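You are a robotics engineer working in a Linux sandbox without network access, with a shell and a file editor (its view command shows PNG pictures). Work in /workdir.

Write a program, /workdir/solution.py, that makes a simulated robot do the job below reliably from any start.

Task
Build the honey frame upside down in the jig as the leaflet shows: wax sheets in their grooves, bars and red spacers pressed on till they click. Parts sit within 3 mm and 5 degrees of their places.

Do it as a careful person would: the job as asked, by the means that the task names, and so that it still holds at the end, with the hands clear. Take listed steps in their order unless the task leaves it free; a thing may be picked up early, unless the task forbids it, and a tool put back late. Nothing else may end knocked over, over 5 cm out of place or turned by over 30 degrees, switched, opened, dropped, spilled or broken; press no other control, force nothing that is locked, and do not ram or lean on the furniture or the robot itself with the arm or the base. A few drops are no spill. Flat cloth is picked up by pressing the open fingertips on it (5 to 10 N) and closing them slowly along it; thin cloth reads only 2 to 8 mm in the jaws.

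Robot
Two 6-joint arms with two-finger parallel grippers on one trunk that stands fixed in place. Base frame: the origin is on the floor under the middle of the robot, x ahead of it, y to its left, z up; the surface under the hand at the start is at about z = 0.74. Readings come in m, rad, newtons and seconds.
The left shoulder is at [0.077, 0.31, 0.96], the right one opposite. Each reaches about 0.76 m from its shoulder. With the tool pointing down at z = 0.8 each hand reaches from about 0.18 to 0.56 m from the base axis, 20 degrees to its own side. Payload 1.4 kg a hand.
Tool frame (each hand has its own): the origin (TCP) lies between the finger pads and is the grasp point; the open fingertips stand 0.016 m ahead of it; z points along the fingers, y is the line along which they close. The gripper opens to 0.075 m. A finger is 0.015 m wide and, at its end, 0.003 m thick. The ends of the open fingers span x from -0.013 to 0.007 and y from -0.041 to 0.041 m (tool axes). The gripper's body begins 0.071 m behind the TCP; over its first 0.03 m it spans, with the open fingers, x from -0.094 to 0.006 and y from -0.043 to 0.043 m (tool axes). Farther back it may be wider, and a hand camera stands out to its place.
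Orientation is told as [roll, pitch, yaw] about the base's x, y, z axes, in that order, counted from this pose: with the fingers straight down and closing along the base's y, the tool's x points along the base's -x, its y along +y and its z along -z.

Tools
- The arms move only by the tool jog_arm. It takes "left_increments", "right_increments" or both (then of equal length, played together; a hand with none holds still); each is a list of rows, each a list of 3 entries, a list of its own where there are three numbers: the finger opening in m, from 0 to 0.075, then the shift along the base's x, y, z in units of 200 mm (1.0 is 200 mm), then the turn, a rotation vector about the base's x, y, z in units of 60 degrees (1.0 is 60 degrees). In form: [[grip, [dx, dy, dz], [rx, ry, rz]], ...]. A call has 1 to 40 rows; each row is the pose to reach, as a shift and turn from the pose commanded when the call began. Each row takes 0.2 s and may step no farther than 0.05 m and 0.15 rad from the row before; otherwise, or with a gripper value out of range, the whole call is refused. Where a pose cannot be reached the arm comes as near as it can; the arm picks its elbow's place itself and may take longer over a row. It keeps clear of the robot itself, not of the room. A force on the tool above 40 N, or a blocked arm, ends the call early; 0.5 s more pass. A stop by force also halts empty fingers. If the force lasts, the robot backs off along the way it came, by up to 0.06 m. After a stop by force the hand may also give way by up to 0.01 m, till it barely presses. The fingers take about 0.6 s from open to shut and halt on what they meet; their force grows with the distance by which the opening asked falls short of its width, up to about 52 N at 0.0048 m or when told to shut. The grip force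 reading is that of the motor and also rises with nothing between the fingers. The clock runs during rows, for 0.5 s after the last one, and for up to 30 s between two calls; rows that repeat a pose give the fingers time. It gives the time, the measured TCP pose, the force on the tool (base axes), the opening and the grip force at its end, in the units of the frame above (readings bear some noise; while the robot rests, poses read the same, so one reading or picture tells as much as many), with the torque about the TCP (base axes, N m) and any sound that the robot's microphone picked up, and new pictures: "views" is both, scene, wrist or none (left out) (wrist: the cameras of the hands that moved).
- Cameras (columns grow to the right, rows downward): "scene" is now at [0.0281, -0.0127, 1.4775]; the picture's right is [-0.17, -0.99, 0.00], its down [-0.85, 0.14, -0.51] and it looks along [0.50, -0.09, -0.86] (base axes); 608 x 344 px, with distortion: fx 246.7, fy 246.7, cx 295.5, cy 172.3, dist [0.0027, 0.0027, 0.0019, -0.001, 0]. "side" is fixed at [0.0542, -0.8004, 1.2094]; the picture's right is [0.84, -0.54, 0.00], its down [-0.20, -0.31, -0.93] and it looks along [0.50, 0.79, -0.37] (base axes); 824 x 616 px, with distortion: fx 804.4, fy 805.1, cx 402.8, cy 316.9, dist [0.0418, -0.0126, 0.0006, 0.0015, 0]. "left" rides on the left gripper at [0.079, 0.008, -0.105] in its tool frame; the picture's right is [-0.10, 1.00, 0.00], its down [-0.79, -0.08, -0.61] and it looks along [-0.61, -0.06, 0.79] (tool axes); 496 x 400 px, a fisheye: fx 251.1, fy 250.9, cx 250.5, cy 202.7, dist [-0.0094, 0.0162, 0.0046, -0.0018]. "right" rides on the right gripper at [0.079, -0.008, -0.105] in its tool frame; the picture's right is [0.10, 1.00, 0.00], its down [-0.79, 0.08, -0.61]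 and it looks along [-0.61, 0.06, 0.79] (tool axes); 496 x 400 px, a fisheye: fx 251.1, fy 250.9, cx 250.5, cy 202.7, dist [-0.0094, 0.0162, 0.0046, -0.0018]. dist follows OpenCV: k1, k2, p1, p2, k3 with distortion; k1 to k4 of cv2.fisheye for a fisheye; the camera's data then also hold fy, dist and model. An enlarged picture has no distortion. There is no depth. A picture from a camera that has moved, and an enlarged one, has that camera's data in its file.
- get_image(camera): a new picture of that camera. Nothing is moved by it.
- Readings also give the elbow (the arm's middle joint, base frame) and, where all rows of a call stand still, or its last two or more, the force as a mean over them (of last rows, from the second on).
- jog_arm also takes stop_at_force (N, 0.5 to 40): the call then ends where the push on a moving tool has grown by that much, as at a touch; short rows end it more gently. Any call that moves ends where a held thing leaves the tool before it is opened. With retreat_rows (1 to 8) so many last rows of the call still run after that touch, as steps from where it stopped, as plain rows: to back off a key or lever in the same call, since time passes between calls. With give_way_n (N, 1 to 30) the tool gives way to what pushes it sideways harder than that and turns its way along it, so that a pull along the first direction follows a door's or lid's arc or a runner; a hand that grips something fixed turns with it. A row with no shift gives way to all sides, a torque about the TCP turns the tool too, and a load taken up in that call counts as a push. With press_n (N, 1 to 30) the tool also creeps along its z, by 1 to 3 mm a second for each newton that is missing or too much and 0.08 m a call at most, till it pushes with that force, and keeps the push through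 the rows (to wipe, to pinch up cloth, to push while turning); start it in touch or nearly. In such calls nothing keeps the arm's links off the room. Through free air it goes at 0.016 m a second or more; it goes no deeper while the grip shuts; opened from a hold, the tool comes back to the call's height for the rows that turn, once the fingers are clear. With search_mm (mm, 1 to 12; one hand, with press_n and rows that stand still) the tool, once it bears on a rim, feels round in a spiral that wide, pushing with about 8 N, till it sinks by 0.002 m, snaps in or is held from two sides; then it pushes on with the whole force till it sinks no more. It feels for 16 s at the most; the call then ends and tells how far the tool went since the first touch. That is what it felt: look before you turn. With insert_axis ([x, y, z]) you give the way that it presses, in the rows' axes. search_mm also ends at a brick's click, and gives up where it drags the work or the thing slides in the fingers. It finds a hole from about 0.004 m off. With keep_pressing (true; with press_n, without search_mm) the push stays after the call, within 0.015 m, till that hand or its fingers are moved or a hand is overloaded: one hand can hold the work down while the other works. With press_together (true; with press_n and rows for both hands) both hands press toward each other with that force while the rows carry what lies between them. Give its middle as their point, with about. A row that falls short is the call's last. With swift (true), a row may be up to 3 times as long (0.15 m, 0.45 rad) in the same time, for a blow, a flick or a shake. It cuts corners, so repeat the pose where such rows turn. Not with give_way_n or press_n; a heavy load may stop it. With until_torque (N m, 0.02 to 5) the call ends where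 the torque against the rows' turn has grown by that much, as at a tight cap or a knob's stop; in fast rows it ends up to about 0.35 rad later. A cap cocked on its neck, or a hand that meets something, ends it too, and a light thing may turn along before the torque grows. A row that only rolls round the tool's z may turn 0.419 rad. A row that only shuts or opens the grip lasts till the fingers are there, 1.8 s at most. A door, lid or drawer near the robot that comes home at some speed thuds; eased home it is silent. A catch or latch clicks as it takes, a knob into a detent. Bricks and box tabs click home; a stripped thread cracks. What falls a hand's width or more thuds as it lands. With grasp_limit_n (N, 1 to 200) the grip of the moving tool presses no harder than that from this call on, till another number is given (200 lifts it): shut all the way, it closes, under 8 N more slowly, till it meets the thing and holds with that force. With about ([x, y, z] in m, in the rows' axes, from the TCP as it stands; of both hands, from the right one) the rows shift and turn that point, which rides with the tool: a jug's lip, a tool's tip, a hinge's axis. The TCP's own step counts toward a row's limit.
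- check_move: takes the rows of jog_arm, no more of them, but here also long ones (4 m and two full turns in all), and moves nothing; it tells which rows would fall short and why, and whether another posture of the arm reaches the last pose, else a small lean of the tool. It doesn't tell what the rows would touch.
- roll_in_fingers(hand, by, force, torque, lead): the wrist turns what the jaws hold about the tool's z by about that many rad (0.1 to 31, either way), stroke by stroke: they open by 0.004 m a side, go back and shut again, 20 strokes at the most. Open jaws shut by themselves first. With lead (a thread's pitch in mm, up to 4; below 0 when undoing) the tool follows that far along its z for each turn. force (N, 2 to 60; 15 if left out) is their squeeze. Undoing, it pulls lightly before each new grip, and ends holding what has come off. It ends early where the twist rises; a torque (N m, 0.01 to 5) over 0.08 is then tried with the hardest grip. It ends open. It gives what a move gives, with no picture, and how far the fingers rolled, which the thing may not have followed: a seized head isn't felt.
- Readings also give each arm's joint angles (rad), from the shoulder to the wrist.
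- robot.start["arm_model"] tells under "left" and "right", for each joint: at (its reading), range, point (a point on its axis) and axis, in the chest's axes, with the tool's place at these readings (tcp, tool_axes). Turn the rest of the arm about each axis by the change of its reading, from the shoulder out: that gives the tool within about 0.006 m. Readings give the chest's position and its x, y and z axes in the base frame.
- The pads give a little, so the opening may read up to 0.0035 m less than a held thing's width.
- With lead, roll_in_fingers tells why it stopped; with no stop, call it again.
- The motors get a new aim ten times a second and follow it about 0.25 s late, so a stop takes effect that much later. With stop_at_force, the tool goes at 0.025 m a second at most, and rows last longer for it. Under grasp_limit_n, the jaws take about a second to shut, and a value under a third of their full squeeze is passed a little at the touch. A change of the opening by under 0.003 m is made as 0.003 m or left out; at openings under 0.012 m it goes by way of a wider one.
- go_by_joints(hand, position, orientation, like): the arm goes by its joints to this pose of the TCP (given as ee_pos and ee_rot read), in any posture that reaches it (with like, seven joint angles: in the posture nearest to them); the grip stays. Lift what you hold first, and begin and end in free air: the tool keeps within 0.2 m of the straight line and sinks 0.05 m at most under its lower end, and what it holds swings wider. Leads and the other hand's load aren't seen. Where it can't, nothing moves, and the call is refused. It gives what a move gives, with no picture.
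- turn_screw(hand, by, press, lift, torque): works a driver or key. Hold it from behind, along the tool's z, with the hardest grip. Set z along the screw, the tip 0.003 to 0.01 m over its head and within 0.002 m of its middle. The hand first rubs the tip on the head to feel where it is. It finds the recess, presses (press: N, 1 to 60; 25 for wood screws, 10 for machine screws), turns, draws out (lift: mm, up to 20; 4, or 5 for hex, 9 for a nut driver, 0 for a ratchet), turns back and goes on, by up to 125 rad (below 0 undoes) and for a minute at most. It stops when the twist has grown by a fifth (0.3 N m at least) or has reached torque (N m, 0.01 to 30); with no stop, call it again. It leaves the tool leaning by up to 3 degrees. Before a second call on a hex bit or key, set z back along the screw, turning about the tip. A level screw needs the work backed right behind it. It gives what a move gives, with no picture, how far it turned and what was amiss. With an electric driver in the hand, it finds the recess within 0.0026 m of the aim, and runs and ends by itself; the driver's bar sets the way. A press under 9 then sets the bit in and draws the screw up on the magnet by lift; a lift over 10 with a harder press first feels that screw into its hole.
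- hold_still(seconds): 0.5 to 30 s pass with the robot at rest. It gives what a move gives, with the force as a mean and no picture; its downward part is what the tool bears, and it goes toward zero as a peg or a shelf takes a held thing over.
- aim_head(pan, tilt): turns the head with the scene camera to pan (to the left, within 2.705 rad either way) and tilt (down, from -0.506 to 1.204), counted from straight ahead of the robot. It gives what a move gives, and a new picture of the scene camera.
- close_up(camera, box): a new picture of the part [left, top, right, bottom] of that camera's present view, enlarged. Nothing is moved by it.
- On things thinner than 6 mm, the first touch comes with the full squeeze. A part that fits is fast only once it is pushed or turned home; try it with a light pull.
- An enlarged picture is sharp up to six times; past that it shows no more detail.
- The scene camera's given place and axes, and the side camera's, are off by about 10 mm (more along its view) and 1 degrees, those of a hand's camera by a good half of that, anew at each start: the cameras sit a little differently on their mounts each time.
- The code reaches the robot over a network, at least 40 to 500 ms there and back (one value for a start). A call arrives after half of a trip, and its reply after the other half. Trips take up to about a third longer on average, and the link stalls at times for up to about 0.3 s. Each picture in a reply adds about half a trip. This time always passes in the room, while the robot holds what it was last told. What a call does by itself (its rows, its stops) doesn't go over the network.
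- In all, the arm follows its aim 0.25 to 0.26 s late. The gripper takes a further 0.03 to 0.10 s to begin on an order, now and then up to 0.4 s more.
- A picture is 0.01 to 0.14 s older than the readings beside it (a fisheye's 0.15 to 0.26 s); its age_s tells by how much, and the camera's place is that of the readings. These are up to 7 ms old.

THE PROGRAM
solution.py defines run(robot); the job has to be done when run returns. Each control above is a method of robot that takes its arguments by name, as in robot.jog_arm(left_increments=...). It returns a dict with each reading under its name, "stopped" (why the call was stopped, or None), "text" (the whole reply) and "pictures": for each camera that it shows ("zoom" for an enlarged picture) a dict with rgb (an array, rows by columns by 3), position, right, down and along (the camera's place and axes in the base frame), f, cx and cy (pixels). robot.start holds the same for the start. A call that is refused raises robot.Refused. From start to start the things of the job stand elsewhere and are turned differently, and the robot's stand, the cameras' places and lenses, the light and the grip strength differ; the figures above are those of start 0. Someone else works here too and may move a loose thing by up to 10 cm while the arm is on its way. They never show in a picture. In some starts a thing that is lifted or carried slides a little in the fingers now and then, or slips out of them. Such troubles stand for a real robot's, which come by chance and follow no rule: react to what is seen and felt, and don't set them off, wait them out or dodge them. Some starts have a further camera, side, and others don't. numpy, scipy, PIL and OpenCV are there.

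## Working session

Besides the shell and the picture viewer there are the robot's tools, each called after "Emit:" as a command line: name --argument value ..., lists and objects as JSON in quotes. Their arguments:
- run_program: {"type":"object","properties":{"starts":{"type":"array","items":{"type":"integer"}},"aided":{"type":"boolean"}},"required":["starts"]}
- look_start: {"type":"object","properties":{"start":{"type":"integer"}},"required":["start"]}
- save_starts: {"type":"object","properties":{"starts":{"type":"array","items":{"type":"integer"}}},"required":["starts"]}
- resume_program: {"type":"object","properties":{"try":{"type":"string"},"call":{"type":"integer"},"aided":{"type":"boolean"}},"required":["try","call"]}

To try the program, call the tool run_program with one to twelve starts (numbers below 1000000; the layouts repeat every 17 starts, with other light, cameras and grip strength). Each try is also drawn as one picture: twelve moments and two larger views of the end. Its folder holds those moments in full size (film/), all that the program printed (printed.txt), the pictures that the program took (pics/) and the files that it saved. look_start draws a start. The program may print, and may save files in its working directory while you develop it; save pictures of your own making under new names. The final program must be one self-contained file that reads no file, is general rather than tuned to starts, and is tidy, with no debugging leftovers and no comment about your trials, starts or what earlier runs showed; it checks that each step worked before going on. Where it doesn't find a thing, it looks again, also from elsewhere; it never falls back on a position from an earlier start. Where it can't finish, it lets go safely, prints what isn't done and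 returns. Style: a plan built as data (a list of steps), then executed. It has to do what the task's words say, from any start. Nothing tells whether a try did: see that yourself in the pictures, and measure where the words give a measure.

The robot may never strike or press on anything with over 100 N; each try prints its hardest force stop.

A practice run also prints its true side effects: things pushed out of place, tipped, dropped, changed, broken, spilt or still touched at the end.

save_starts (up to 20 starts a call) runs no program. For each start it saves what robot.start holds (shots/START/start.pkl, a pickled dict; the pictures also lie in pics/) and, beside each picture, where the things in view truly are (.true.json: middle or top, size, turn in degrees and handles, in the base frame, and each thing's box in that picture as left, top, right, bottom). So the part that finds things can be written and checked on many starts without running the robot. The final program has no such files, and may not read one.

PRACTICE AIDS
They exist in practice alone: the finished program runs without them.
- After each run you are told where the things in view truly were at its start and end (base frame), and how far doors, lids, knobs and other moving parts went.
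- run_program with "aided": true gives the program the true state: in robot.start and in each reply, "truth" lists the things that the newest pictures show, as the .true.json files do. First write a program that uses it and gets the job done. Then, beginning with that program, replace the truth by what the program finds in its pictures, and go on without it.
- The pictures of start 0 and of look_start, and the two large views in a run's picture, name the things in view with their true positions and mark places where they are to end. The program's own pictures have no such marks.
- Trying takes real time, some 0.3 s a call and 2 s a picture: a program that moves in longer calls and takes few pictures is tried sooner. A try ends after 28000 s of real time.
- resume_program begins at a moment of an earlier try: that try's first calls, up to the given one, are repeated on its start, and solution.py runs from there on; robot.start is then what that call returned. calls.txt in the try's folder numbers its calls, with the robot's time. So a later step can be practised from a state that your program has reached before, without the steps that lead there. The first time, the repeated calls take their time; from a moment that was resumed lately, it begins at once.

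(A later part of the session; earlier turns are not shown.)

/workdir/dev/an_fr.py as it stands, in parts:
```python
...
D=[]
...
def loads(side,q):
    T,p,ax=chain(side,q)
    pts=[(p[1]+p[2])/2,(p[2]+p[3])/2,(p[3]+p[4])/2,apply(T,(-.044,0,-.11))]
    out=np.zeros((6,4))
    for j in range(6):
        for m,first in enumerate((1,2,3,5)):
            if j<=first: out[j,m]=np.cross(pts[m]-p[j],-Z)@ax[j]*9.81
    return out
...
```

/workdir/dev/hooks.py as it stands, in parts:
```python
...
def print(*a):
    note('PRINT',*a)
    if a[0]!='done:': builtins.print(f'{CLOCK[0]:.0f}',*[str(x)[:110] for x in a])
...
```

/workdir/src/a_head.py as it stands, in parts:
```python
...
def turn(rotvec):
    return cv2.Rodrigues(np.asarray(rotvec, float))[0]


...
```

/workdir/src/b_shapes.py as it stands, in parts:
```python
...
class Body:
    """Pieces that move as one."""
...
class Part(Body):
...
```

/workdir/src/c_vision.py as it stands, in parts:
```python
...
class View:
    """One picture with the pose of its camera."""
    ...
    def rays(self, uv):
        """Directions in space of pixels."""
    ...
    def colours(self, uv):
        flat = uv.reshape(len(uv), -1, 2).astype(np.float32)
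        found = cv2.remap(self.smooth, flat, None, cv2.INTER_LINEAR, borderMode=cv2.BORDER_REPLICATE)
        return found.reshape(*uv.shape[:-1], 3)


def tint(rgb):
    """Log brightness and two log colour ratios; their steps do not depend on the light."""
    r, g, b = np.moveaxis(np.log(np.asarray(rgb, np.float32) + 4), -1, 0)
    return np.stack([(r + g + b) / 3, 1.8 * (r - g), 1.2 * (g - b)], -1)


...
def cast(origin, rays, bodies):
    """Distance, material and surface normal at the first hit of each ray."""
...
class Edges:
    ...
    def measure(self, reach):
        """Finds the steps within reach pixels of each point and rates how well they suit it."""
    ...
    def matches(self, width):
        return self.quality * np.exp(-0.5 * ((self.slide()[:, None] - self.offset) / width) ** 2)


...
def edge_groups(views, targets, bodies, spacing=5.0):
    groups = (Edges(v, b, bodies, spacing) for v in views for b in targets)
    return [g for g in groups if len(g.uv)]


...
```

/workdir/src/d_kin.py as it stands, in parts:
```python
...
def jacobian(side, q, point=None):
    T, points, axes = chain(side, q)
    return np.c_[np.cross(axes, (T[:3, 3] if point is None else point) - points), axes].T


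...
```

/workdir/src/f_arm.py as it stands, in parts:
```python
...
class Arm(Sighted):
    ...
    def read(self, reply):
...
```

```bash
cd /workdir; cat > /tmp/an2.py <<'E'
__name__='x'; exec(open('/workdir/dev/an_fr.py').read())
def cart(d,e):
    s,side,q=d[:3]; g=jacobian(side,q)@e; R=turn(Z*q[0]); return np.r_[R.T@g[:3],np.degrees(R.T@g[3:])/1e3]
for lo,hi in((-1.1,-.75),(-.75,-.3),(-.3,1)):
  S=[d for d in D if lo<=d[2][2]<hi]; print('q3',lo,hi,len(S))
  b=np.array([cart(d,(d[3]['band',1]-d[3]['band',-1])/2) for d in S]); print('   band',np.sqrt((b**2).mean(0)))
  for key in ((1,1),(1.01,1),(1.5,1),(2,1),(1,2),(1.5,2)):
    e=np.array([cart(d,d[3][(*key,s)]) for d in S for s in (1,-1)])
    w=np.array([cart(d,d[3][(*key,1)]-d[3][(*key,-1)])/2 for d in S])
    print('  ',key,'mean',e.mean(0)[:3],'sd',e.std(0)[:3],e.std(0)[3:].round(2).tolist(),'max',np.abs(e).max(0)[:3],'hyst',np.sqrt((w**2).mean(0))[:3])
L=np.array([np.abs(loads(d[1],d[2])@vec(1.5,1.2,.4,.9)) for d in D]); B=np.array([(d[3]['band',1]-d[3]['band',-1])/2 for d in D])
for j in range(6): print(j,np.polyfit(L[:,j],B[:,j],1) if j and j<5 else B[:,j].mean(),B[:,j].std())
for d in D[:24:3]: print(d[2],[cart(d,d[3][(*k,s)])[2].round(1) for k in ((1,1),(1.01,1),(1.5,1),(2,1),(1,2),(1.5,2)) for s in (1,-1)])
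E
python /tmp/an2.py | sed 's/np.float64//g'
```

```text
q3 -1.1 -0.75 2
   band [1.2 4.7 8.8 0.3 1.4 0.9]
   (1, 1) mean [ 0.3  0.5 -1. ] sd [0.4 0.5 3.5] [0.05, 0.31, 0.13] max [0.7 1.1 5.5] hyst [0.3 0.2 3.5]
   (1.01, 1) mean [ 1.3  0.4 -5.7] sd [0.7 0.6 2.1] [0.05, 0.23, 0.09] max [2.1 1.1 8.2] hyst [0.4 0.6 2.1]
   (1.5, 1) mean [ 0.1 -0.1  0.9] sd [0.8 0.6 2.6] [0.1, 0.26, 0.07] max [1.5 0.8 4. ] hyst [0.6 0.4 2.5]
   (2, 1) mean [-0.4 -0.1  1.1] sd [0.8 1.  2.2] [0.09, 0.22, 0.09] max [1.5 1.4 4.6] hyst [0.2 0.6 2. ]
   (1, 2) mean [ 0.2  0.2 -4.4] sd [0.7 0.1 1.9] [0.08, 0.2, 0.07] max [1.2 0.4 7.3] hyst [0.5 0.1 0.8]
   (1.5, 2) mean [-0.1 -0.1  2.5] sd [0.6 0.6 1.8] [0.03, 0.27, 0.11] max [1.  1.2 4.8] hyst [0.3 0.5 1.6]
q3 -0.75 -0.3 14
   band [ 2.   3.3 11.7  0.3  1.6  0.9]
   (1, 1) mean [-0.1  0.1 -1.4] sd [0.8 0.6 2.2] [0.11, 0.25, 0.1] max [2.2 1.7 6.5] hyst [0.7 0.3 1.9]
   (1.01, 1) mean [ 0.3  0.  -2.1] sd [1.1 0.6 2.9] [0.1, 0.29, 0.1] max [2.5 1.9 6.6] hyst [0.7 0.4 1.7]
   (1.5, 1) mean [ 0.2  0.1 -2.6] sd [1.  0.7 1.9] [0.11, 0.22, 0.15] max [2.5 1.8 7.7] hyst [0.7 0.5 1.4]
   (2, 1) mean [ 0.1  0.2 -0.9] sd [0.7 0.7 1.9] [0.1, 0.19, 0.08] max [1.5 1.7 6.3] hyst [0.6 0.4 1.2]
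   (1, 2) mean [ 0.3  0.1 -1.9] sd [0.6 0.6 2.3] [0.11, 0.29, 0.1] max [1.5 1.8 6.7] hyst [0.5 0.4 1.8]
   (1.5, 2) mean [ 0.1 -0.2 -1.5] sd [0.8 0.5 2.2] [0.13, 0.29, 0.11] max [2.4 1.6 6.2] hyst [0.5 0.3 1.4]
q3 -0.3 1 32
   band [ 2.2  2.7 10.1  0.3  1.7  0.8]
   (1, 1) mean [-0.2  0.2 -1.6] sd [0.7 0.7 1.5] [0.09, 0.23, 0.12] max [1.7 2.  5. ] hyst [0.5 0.4 1.1]
   (1.01, 1) mean [-0.3  0.1 -1.5] sd [0.9 0.6 1.3] [0.11, 0.17, 0.14] max [2.6 1.4 5.2] hyst [0.5 0.4 0.8]
   (1.5, 1) mean [-0.3  0.1 -1.7] sd [0.8 0.6 1.1] [0.09, 0.15, 0.13] max [2.3 1.7 4.6] hyst [0.6 0.4 0.7]
   (2, 1) mean [-0.4  0.1 -1.3] sd [0.9 0.6 1.3] [0.1, 0.18, 0.11] max [2.3 1.4 5. ] hyst [0.5 0.4 0.9]
   (1, 2) mean [-0.2  0.1 -1.7] sd [0.7 0.6 1.1] [0.09, 0.16, 0.11] max [2.1 2.1 4.8] hyst [0.5 0.4 0.6]
   (1.5, 2) mean [-0.3  0.  -1.7] sd [0.7 0.7 1.3] [0.11, 0.21, 0.13] max [1.8 1.9 5.9] hyst [0.5 0.4 0.8]
0 3.9752738523614766 1.5466665269839306
1 [1.5 1.7] 4.122492836936081
2 [1.1 0.8] 4.908069856741745
3 [0.7 7.4] 3.241558518698713
4 [9.3 7.6] 2.212449812149645
5 8.070992314928423 2.1620364143364164
[-0.   0.8 -0.5 -1.   0.8 -1.6] [(-1.5), (-1.1), (3.9), (-3.4), (-1.7), (-2.4), (-1.7), (-2.3), (-6.7), (-0.9), (-5.8), (-3.7)]
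[ 0.   0.2 -0.4 -0.7  0.2 -0.2] [(1.0), (-2.8), (-0.6), (-2.0), (-0.2), (-2.5), (-1.3), (-1.0), (-0.6), (-0.7), (-2.6), (-2.4)]
[ 0.1  0.1  0.3 -1.2 -0.9  0.9] [(-0.2), (-0.5), (-2.5), (-0.8), (-1.0), (0.0), (0.1), (-0.7), (-0.8), (-1.4), (-3.1), (-0.1)]
[ 0.1 -0.   0.4 -1.2 -0.5  1.4] [(-1.8), (-1.7), (-1.2), (-2.1), (-1.2), (-0.2), (0.1), (-2.1), (-2.0), (-0.9), (-1.4), (-2.2)]
[ 0.1  0.7 -0.7 -1.2 -1.   1. ] [(-6.5), (-0.4), (-6.6), (-6.4), (-4.9), (-5.9), (1.3), (-1.8), (-3.3), (0.7), (-0.6), (0.7)]
[-0.1  0.5 -0.5 -1.   0.4 -1.4] [(-3.3), (-1.1), (-5.1), (-0.9), (-0.8), (-1.9), (-1.4), (-0.4), (-2.0), (-5.8), (-1.1), (1.2)]
[ 0.1  0.2  0.1 -1.3 -0.7 -1.5] [(-1.6), (-1.1), (-3.0), (-1.9), (-1.4), (-2.6), (-0.9), (-1.5), (-1.8), (-1.6), (-2.7), (-0.9)]
[-0.1  0.2  0.1 -1.2 -0.   0.3] [(-2.8), (-1.1), (-3.1), (-3.5), (-2.9), (-2.3), (-1.6), (-1.4), (-0.1), (-0.8), (-3.2), (-0.3)]
```

```bash
cd /workdir; awk '$1>215 && $1<352' runs/021_start11/log.txt | grep -v 'route\|jaws\|==' | cut -c1-165 | sed -n '4,60p' | grep -v '   part'
```

```text
 219.4 PRINT done: press on the right side bar
 219.4 ##### side bar SEAT [0. 0. 20. 0. 0. 0.] l0.23@[0,0,100] w22 t40 k0 t0.1
 226.9   travel l 2 [-0.01 0.81 -0.55 -0.34 -0.69 -1.58] [4. -20. -12. 5. 16. 1.] w43.7 F[-8.1 -1.4 -0.7]
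 226.9 v019 l:0.87/124 d4.9 s:0.75/74 d0.3 | side bar 0.60 0.68/133 [75.2 334.9 6. -0.1 0. -0.1] mv0.2 t0.2
 234.8   steady l [0.8 1. -0.3 0.3 -0.4 0.1] miss1.3 w43.7 F[4.4 1. 2.3] 8s
 238.1   slide l [0.3 3.4 3.2 0.2 -0.3 0.3] miss3.5 w43.7 F[-0.6 0.6 1.4]
 248.9   steady l [-0.2 0.8 -2.2 0.1 -0. -0. ] miss1.0 w43.7 F[3.5 0.5 -0.3] 11s
 254.5 v020 l:0.93/58 d1.9 s:0.74/57 d0.4 | side bar 0.36 0.49/65 [75.2 335.5 43.8 0.5 -0.2 -0.4] mv0.6 t0.2
 261.2   travel l 2 [-0.76 1.05 -0.95 -0.64 -0.44 -0.71] [2. -19. 1. 7. -3. -7.] w21.3 F[-1.7 0.9 0.8]
 264.4   travel r 1 [0.27 0.12 1.38 -2.56 0.1 -0.83] [-22. 27. 1. -9. 42. 20.] w22.4 F[-0.4 0.5 4.1]
 264.4 v021 r:0.64/7 d3.3 l:0.73/69 d5.8 s:0.76/125 d1.0 | side bar 0.49 0.65/81 [-1.1 7.1 61.7 3.6 0.3 0.4] mv4.9 t0.4
 277.1   steady l [0.8 -1.9 8.6 -0.5 -0.5 -0.2] miss4.2 w21.3 F[3.6 -3.2 1.1] 13s
 277.1 v022 r:0.60/16 d1.9 l:0.76/70 d1.0 s:0.76/118 d0.4 | side bar 0.67 0.71/84 [1.2 1.6 49.7 4.3 -0. -0.1] mv1.5 t0.4
 281.9   steady l [-0.2 -1.3 -1.6 0.2 -0.1 -0. ] miss1.1 w21.3 F[4.5 -5.3 1.4] 5s
 296.9 v023 r:0.72/25 d1.6 l:0.75/71 d2.4 s:0.70/124 d0.4 | side bar 0.51 0.55/71 [-1.8 11. 36.2 7.5 1.3 0.4] mv6.9 t0.4
 309.4   steady l [0.1 0.8 -4.1 0.4 -0.1 0. ] miss1.9 w21.3 F[1. -1.1 0.3] 12s
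 309.4 v024 r:0.75/17 d0.2 l:0.78/68 d1.3 s:0.77/128 d0.5 | side bar 0.57 0.63/71 [-0.6 5.9 36.3 5.9 -0.4 -0.2] mv2.0 t0.4
 314.3   steady l [-0.6 0.2 3.4 -0.2 -0.4 0.1] miss1.1 w21.3 F[-1.6 2.5 -0.7] 5s
 328.7    >> heard: snap
 335.9   slide l [1.2 -1.7 -4.7 0.3 0.3 0.2] miss2.5 w35.4 F[4.8 -4.5 -0.6]
 335.9 v025 r:0.76/46 d1.0 l:0.85/83 d2.9 s:0.69/148 d0.8 | side bar 0.72 0.75/107 [0. 0. 20.3 -0.1 0.1 0.6] mv0.3 t0.4
 335.9 PRINT done: press on the middle side bar
 335.9 ##### side bar SEAT [0. 173.8 20. 0. 0. 0. ] l0.03@[0,0,80] w9 t5 k0 t0.1
 342.7   travel l 2 [-0.1 0.98 -0.97 -0.18 0.02 0.08] [-5. -15. 25. -19. -11. -6.] w31.3 F[-4.7 0.9 -2.2]
 342.7 v026 l:0.85/56 d4.4 s:0.81/66 d0.5 | side bar 0.45 0.59/150 [75.2 385.1 6.2 -0. 0. -0.1] mv0.3 t0.2
 348.0    >> left hand out of reach, approached as far as the arm can: row 2 (row 2: joint 4 at its end (1 is at the shoulder); short by 0.007 m and 0.052 rad)
 348.0   steady l [4.7 3.7 -35.4 0.4 1.3 0.9] miss12.2 w31.3 F[9.3 -0.8 -2.5] 5s
 350.9   slide l [-45.8 7.3 18.4 1.3 10.1 0.8] miss46.7 w31.3 F[7.7 -1. 0.1]
```

```bash
cd /workdir; cat > dev/rec.py <<'E'
exec(open('/workdir/dev/lib.py').read())
KN={k.name:k for k in (TOP,SIDE,WAX,BOTTOM,RED)}
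_LINKS=[[box((-r, r), (-r, r), (-r, 260 + r), "mask")] for r in (60, 48)]
def load(f):
    d=pickle.load(open(f,'rb')); views=[]
    for name,vd in d['views']:
        v=View.__new__(View); v.__dict__.update(vd)
        if v.rgb.ndim<3: v.rgb=cv2.imdecode(v.rgb,1)
        v.smooth=cv2.GaussianBlur(v.rgb.astype(np.float32),(0,0),0.8); v.name=name; views.append(v)
    parts=[]
    for n,T,seated,doubted in d['parts']:
        p=Part(KN[n],T); p.seated=seated; p.doubted=doubted; parts.append(p)
    bench=Body('bench',BENCH,d['bench'],False)
    hands=[Body('h',ps,T) for h in d['hands'] for ps,T in zip([FINGERS[-1],FINGERS[1],PALM+LENS]+_LINKS,h)]
    return d,views,parts,bench,hands
E
cat > dev/an_tint.py <<'E'
exec(open('/workdir/dev/rec.py').read())
rows=[]
for run in sorted(glob.glob('/workdir/runs/021_start*')):
  for f in sorted(glob.glob(run+'/v*.pkl'))[2:60:2]:
    d,views,parts,bench,hands=load(f)
    if not d['found']: continue
    bodies=[bench]+parts+hands; marks=[bench]+[p for p in parts if p.seated or p.doubted]
    for v in views:
        G=edge_groups([v],marks,bodies,8.0)
        for g in G: g.measure(4)
        if not G or sum(g.matches(1.2).max(1).sum() for g in G)/sum(g.worth.sum() for g in G)<0.65: continue
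        for g in G:
            n=len(g.uv); uv=np.concatenate([g.uv+k*g.across for k in (-.2,.2)])
            far,mat,nor=cast(v.T[:3,3],v.rays(uv),bodies); c=v.colours(np.stack([g.uv-2.2*g.across,g.uv+2.2*g.across],1)); t=tint(c)
            for i in range(n): rows.append((int(run.split('start')[1]),v.name=='scene',mat[i],mat[n+i],*nor[i],*nor[n+i],*t[i,0],*t[i,1],c[i].max(),g.matches(1.2)[i].max()))
np.save('/tmp/tint.npy',np.array(rows,float))
E
time python dev/an_tint.py; cat > /tmp/a3.py <<'E'
exec(open('/workdir/dev/lib.py').read())
R=np.load('/tmp/tint.npy'); print(len(R))
a,b=R[:,2].astype(int),R[:,3].astype(int); na,nb=R[:,4:7],R[:,7:10]; step=R[:,13:16]-R[:,10:13]
ka=a*2+(na[:,2]<.5); kb=b*2+(nb[:,2]<.5); sw=ka>kb; step[sw]*=-1; ka,kb=np.minimum(ka,kb),np.maximum(ka,kb)
nm=lambda k:MATERIALS[k//2]+'-|'[k%2]
for x,y in sorted(set(zip(ka,kb))):
    m=(ka==x)&(kb==y)
    if m.sum()<150 or UNKNOWN in(x//2,y//2): continue
    p=np.percentile(step[m],[16,50,84],axis=0); e=TINTS[y//2]-TINTS[x//2]; e[0]+=-.45*(y%2-x%2)
    print(f'{nm(x):8}{nm(y):8}{m.sum():6d} exp',e,'med',p[1],'sd',(p[2]-p[0])/2,f'match {R[m,-1].mean():.2f}')
E
python /tmp/a3.py
```

```text
40501
table-  jig-      2815 exp [0.19 0.82 0.09] med [0.3  0.68 0.08] sd [0.11 0.05 0.02] match 0.94
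table-  jig|       463 exp [-0.26  0.82  0.09] med [-0.04  0.61  0.03] sd [0.17 0.07 0.05] match 0.91
table-  wood-     1462 exp [ 0.66  0.37 -0.15] med [ 0.64  0.26 -0.18] sd [0.14 0.09 0.06] match 0.95
table-  wood|     1258 exp [ 0.21  0.37 -0.15] med [ 0.41  0.38 -0.12] sd [0.23 0.09 0.04] match 0.87
table-  rack-     2218 exp [ 0.2   0.55 -0.03] med [ 0.38  0.43 -0.01] sd [0.24 0.32 0.03] match 0.76
table-  rack|     1223 exp [-0.25  0.55 -0.03] med [ 0.03  0.43 -0.03] sd [0.19 0.06 0.02] match 0.68
table-  wax-       243 exp [0.6  0.59 0.39] med [0.35 0.41 0.26] sd [0.12 0.08 0.13] match 0.93
table-  wax|       271 exp [0.15 0.59 0.39] med [0.24 0.5  0.35] sd [0.07 0.04 0.03] match 0.97
table-  red-       163 exp [ 0.1   1.5  -0.15] med [ 0.3   1.34 -0.12] sd [0.12 0.32 0.03] match 0.98
table-  red|       215 exp [-0.35  1.5  -0.15] med [ 0.07  1.05 -0.05] sd [0.29 0.18 0.08] match 0.93
jig-    jig-      1308 exp [0. 0. 0.] med [0.05 0.01 0.02] sd [0.4  0.08 0.09] match 0.83
jig-    jig|      6347 exp [-0.45  0.    0.  ] med [-0.31 -0.03 -0.04] sd [0.18 0.05 0.05] match 0.81
jig-    wood-     2181 exp [ 0.47 -0.45 -0.24] med [ 0.66 -0.41 -0.22] sd [0.17 0.1  0.07] match 0.92
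jig-    wood|     3030 exp [ 0.02 -0.45 -0.24] med [ 0.2  -0.26 -0.14] sd [0.28 0.04 0.04] match 0.56
jig|    jig|       187 exp [0. 0. 0.] med [-0.05 -0.   -0.02] sd [0.18 0.06 0.07] match 0.15
jig|    wood|      258 exp [ 0.47 -0.45 -0.24] med [ 0.36 -0.2  -0.08] sd [0.18 0.06 0.04] match 0.83
wood-   wood-     2069 exp [0. 0. 0.] med [-0.03  0.01  0.01] sd [0.27 0.12 0.08] match 0.61
wood-   wood|     4220 exp [-0.45  0.    0.  ] med [-0.33  0.11  0.05] sd [0.2  0.09 0.05] match 0.81
wood-   wax|       223 exp [-0.51  0.22  0.54] med [-0.47  0.09  0.3 ] sd [0.17 0.02 0.05] match 0.94
wood|   wood|     2646 exp [0. 0. 0.] med [0.02 0.   0.  ] sd [0.39 0.03 0.02] match 0.23
wood|   rack-      399 exp [-0.01  0.18  0.12] med [-0.16  0.08  0.08] sd [0.42 0.06 0.04] match 0.25
wood|   wax|       424 exp [-0.06  0.22  0.54] med [-0.28  0.1   0.34] sd [0.27 0.04 0.08] match 0.64
wood|   finger|    171 exp [-0.91 -0.04 -0.05] med [-0.16 -0.02 -0.02] sd [0.54 0.05 0.04] match 0.40
rack-   rack|     3294 exp [-0.45  0.    0.  ] med [-0.35 -0.01 -0.01] sd [0.24 0.05 0.03] match 0.81
rack|   rack|      561 exp [0. 0. 0.] med [ 0.05 -0.    0.  ] sd [0.19 0.05 0.02] match 0.17
wax-    wax|       353 exp [-0.45  0.    0.  ] med [-0.2   0.22  0.29] sd [0.19 0.1  0.2 ] match 0.43
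red-    red|       187 exp [-0.45  0.    0.  ] med [-0.37 -0.06  0.02] sd [0.17 0.34 0.03] match 0.77
real	0m13.612s
user	0m12.632s
sys	0m0.366s
```

```bash
cd /workdir && wc -l src/*.py dev/*.py && cat src/a_head.py src/b_shapes.py
```

```text
    69 src/a_head.py
   155 src/b_shapes.py
   287 src/c_vision.py
    52 src/d_kin.py
    67 src/e_room.py
   243 src/f_arm.py
    64 src/g_find.py
   255 src/h_cell.py
   160 src/i_hold.py
   142 src/j_work.py
   136 src/k_plan.py
    23 dev/an_fr.py
    11 dev/an_steps.py
    16 dev/an_tint.py
    45 dev/ex.py
    52 dev/fing.py
    93 dev/hooks.py
    36 dev/kin.py
    28 dev/lib.py
    75 dev/meas.py
    47 dev/plan0.py
    15 dev/rec.py
    23 dev/shape0.py
    38 dev/study.py
    25 dev/study2.py
    40 dev/try1.py
  2197 total
"""Builds a divided honey frame upside down in its jig."""
import contextlib
import itertools
from dataclasses import dataclass, field

import cv2
import numpy as np
from scipy.sparse.csgraph import dijkstra
from scipy.spatial import ConvexHull
from scipy.spatial.distance import cdist
from scipy.spatial.transform import Rotation

MM = 1e-3
DEG = np.pi / 180
X, Y, Z = np.eye(3)
TABLE_Z = 0.74


# ---------------------------------------------------------------- poses

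def vec(*values):
    return np.array(values, float)


def unit(v):
    return v / np.maximum(np.linalg.norm(v, axis=-1, keepdims=True), 1e-12)


def turn(rotvec):
    return cv2.Rodrigues(np.asarray(rotvec, float))[0]


def turn_of(R):
    return Rotation.from_matrix(R).as_rotvec()


def pose(p=(0, 0, 0), R=None):
    T = np.eye(4)
    T[:3, 3] = p
    if R is not None:
        T[:3, :3] = R
    return T


def inverse(T):
    return pose(-T[:3, :3].T @ T[:3, 3], T[:3, :3].T)


def apply(T, points):
    return np.asarray(points, float) @ T[:3, :3].T + T[:3, 3]


def shifted(T, shift):
    return pose(shift) @ T


def screw(twist, pivot):
    """The motion that turns by twist[3:] about pivot and shifts by twist[:3]."""
    R = turn(twist[3:])
    return pose(pivot - R @ pivot + twist[:3], R)


def gap(A, B):
    """The shift and turn that lead from pose A to pose B."""
    return np.r_[B[:3, 3] - A[:3, 3], turn_of(B[:3, :3] @ A[:3, :3].T)]


def between(A, B, part):
    return screw(gap(A, B) * part, A[:3, 3]) @ A


# ---------------------------------------------------------------- shapes (mm)

# How a level face of each material looks beside the table: brightness, red over green, green over blue (see tint).
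LOOKS = {"table": (0, 0, 0), "jig": (0.19, 0.82, 0.09), "wood": (0.66, 0.37, -0.15), "rack": (0.2, 0.55, -0.03),
         "wax": (0.6, 0.59, 0.39), "red": (0.1, 1.5, -0.15), "finger": (-0.25, 0.33, -0.2),
         "unknown": (np.nan,) * 3, "mask": (np.nan,) * 3}
BOTH = (-1, 1)


class Piece:
    """A convex solid."""

    def __init__(self, points, material, edges=None):
        self.points, self.material = np.array(points, float) * MM, material
        self.middle = self.points.mean(0)
        self.radius = np.linalg.norm(self.points - self.middle, axis=1).max()
        hull = ConvexHull(self.points)
        self.planes = hull.equations[np.unique(hull.equations.round(6) + 0.0, axis=0, return_index=True)[1]]
        self.edges = edges or sorted({tuple(sorted(np.delete(corners, k)))
                                      for i, corners in enumerate(hull.simplices) for k, j in enumerate(hull.neighbors[i])
                                      if hull.equations[i, :3] @ hull.equations[j, :3] < 0.98})


class Body:
    """Pieces that move as one."""

    def __init__(self, name, pieces, T=None, compact=True):
        self.name, self.pieces = name, pieces
        self.T = np.eye(4) if T is None else T
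        self.ends = np.array([p.points[list(e)] for p in pieces for e in p.edges])
        corners = np.vstack([p.points for p in pieces])
        self.bounds = corners.min(0), corners.max(0)
        self.boxes = [self.bounds] if compact else [(p.points.min(0), p.points.max(0)) for p in pieces]


def box(xs, ys, zs, material):
    return Piece(list(itertools.product(xs, ys, zs)), material)


def along_y(profile, ys, material):
    return Piece([(x, y, z) for x, z in profile for y in ys], material)


def along_x(profile, xs, material):
    return Piece([(x, y, z) for y, z in profile for x in xs], material)


def finger(side):
    """One finger in the tool's frame with the jaws shut."""
    sections = [[(front, side * inner, z), (back, side * inner, z), (front, side * outer, z), (back, side * outer, z)]
                for z, back, front, inner, outer in FINGER_SECTIONS]
    lengthwise, tip = [(0, 4), (1, 5), (2, 6), (3, 7)], [(0, 1), (0, 2), (1, 3), (2, 3)]
    return [Piece(a + b, "finger", lengthwise + tip * (a is sections[0])) for a, b in zip(sections, sections[1:])]


FINGER_SECTIONS = np.array([(16, -4.1, 7, 0, 2.8), (0, -18.5, 7, 0.1, 5.6), (-11, -28.9, 7, 0.9, 7.6),
                            (-47, -62, 7, 3.2, 22.9), (-62, -80, 7, 4, 25)])
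FINGERS = {side: finger(side) for side in BOTH}
PALM = [box((-94, 8), (-55, 55), (-90, -56), "mask"), box((-84, -8), (-36, 36), (-205, -90), "mask")]
LENS = [box((-14, 80), (-12, 12), (-128, -113), "mask"), box((68, 106), (-22, 22), (-135, -97), "mask")]

BENCH = ([box((-32, 32), (-232, 232), (0, 20), "jig")]
         + [along_y([(s * 11.4, 20), (s * 26.1, 20), (s * 26.1, 29.4), (s * 14.5, 29.4), (s * 11.4, 25)],
                    (t * 70, t * 120), "jig") for s in BOTH for t in BOTH]
         + [along_x([(t * 216.5, 20), (t * 232, 20), (t * 232, 29.4), (t * 219.6, 29.4), (t * 216.5, 25)],
                    (-22, 22), "jig") for t in BOTH]
         + [box((50, 100), (265, 405), (0, 29.8), "rack"), box((-30, 60), (-445, -265), (0, 28), "rack")]
         + [box((124, 156), (t * 90.5, t * 110), (0, 10), "rack") for t in BOTH]
         + [box((136, 144), (-90.5, 90.5), (0, 4), "rack")])
TOP_BAR = ([box((-6.2, 6.2), (-178.6, 178.6), (0, 12), "wood")]
           + [box((-11, 11), (t * 178.6, t * 216), (0, 9.9), "wood") for t in BOTH]
           + [along_y([(s * 1.7, 0), (s * 11, 0), (s * 11, 16), (s * 3.3, 16), (s * 1.7, 13.8)],
                      (t * 4.8, t * 168.9), "wood") for s in BOTH for t in BOTH])
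SIDE_BAR = ([box((-1.7, 1.7), (-1.5, 1.5), (12, 130), "wood")]
            + [along_y([(s * 8, 0), (s * 11, 0), (s * 11, 140), (s * 7, 140), (s * 5.1, 137.3), (s * 6.4, 3)],
                       (-4.5, 4.5), "wood") for s in BOTH]
            + [along_y([(s * 1.7, 12), (s * 8, 12), (s * 8, 130), (s * 5.1, 130), (s * 1.7, 122)],
                       (-4.5, 4.5), "wood") for s in BOTH])
SHEET = [along_x([(s * y, z) for s in BOTH for y, z in ((82.5, 0), (84.5, 2), (84.5, 114), (82.5, 116))],
                 (-1.1, 1.1), "wax")]
BOTTOM_BAR = [box((-4.85, 4.85), (-178, 178), (0, 9.8), "wood")]
SPACER = ([box((-18.5, 18.5), (-10, 10), (10, 14.8), "red")]
          + [along_y([(s * 13, 0), (s * 18.5, 0), (s * 18.5, 10), (s * 11.3, 10), (s * 11.3, 2.7)], (-10, 10), "red")
             for s in BOTH])


def place(x, y, z):
    return pose(vec(x, y, z) * MM)


@dataclass(eq=False)
class Kind:
    """What parts of one kind have in common. Lengths are in mm, in the part's own frame."""
    name: str
    pieces: list
    holds: list        # where the pads may lie, the axis along which they close, and the width there
    entry: float       # how far above its seat it begins to go in
    play: float        # how well it has to be lined up for that
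    presses: list = field(default_factory=list)    # where it is pushed home

    def loose(self, mm):
        """The doubt about a part of this kind that lies about, give or take some mm."""
        if self is RED:
            return doubt((mm, mm, 0), (0, 0, min(3 * mm, 20)))
        if self is BOTTOM:
            return doubt((mm, 2 * mm, 3), (1, 0.5, 0.3 * mm))
        return doubt((mm, 2 * mm, 0.3), (0.1, 0.3, 0.3 * mm))


def both_ways(*values):
    return [sign * value for value in values for sign in BOTH]


TOP = Kind("top bar", TOP_BAR, [((0, y, 8), X, 22) for y in both_ways(25, 40, 50, 140, 150)], 10, 1.8)
SIDE = Kind("side bar", SIDE_BAR, [((0, 0, z), axis, width) for z in (80, 100, 115, 126)
                                   for axis, width in ((X, 22), (Y, 9))], 16, 1.2, [(0, 0, 0)])
WAX = Kind("wax sheet", SHEET, [((0, y, z), X, 2.2) for y in range(-60, 61, 15) for z in (88, 100)], 128, 1.8)
BOTTOM = Kind("bottom bar", BOTTOM_BAR, [((0, y, z), X, 9.7) for y in both_ways(20, 40, 60, 85, 110, 135, 154)
                                         for z in (4, 7.5)], 10, 1.3, [(0, y, 0) for y in (0, -173, 173)])
RED = Kind("spacer", SPACER, [((0, 0, 9), X, 37), ((0, 0, 12.5), X, 37), ((0, 0, 9), Y, 20)], 10, 1.2, [(0, 0, 10)])
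TWINS = [np.eye(4), pose(R=turn(Z * np.pi))]    # every part looks the same after half a turn


class Part(Body):
    def __init__(self, kind, T):
        super().__init__(kind.name, kind.pieces, T)
        self.kind = kind
        self.centre = sum(self.bounds) / 2
        self.radius = np.linalg.norm(self.bounds[1] - self.centre)
        self.seated = self.clicked = False
        low, high = self.bounds
        steps = [np.linspace(a, b, int((b - a) / 0.012) + 2) for a, b in zip(low, high)]
        self.rim = np.array([p for k in range(3) for p in itertools.product(
            *[steps[i] if i == k else (low[i], high[i]) for i in range(3)])])
        self.feet = np.array(list(itertools.product((low[0], high[0]), (low[1], high[1]), (low[2],))))

    def balls(self, T):
        return np.c_[apply(T, self.rim), np.zeros(len(self.rim))]

    def middle(self):
        return apply(self.T, self.centre)

    def nearest_twin(self, T):
        """Of the poses that look like T, the one turned most like the part is now."""
        return max((T @ twin for twin in TWINS), key=lambda U: np.trace(U[:3, :3].T @ self.T[:3, :3]))

    def off(self, T):
        """How far its middle is from where it would be at pose T, and by what angle it is turned from there."""
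        T = self.nearest_twin(T)
        return np.linalg.norm(self.middle() - apply(T, self.centre)), np.linalg.norm(gap(self.T, T)[3:])


RACKED = ([(SIDE, place(75, y, 6)) for y in (285, 335, 385)] + [(WAX, place(x, -355, 6)) for x in (-15, 45)])
```

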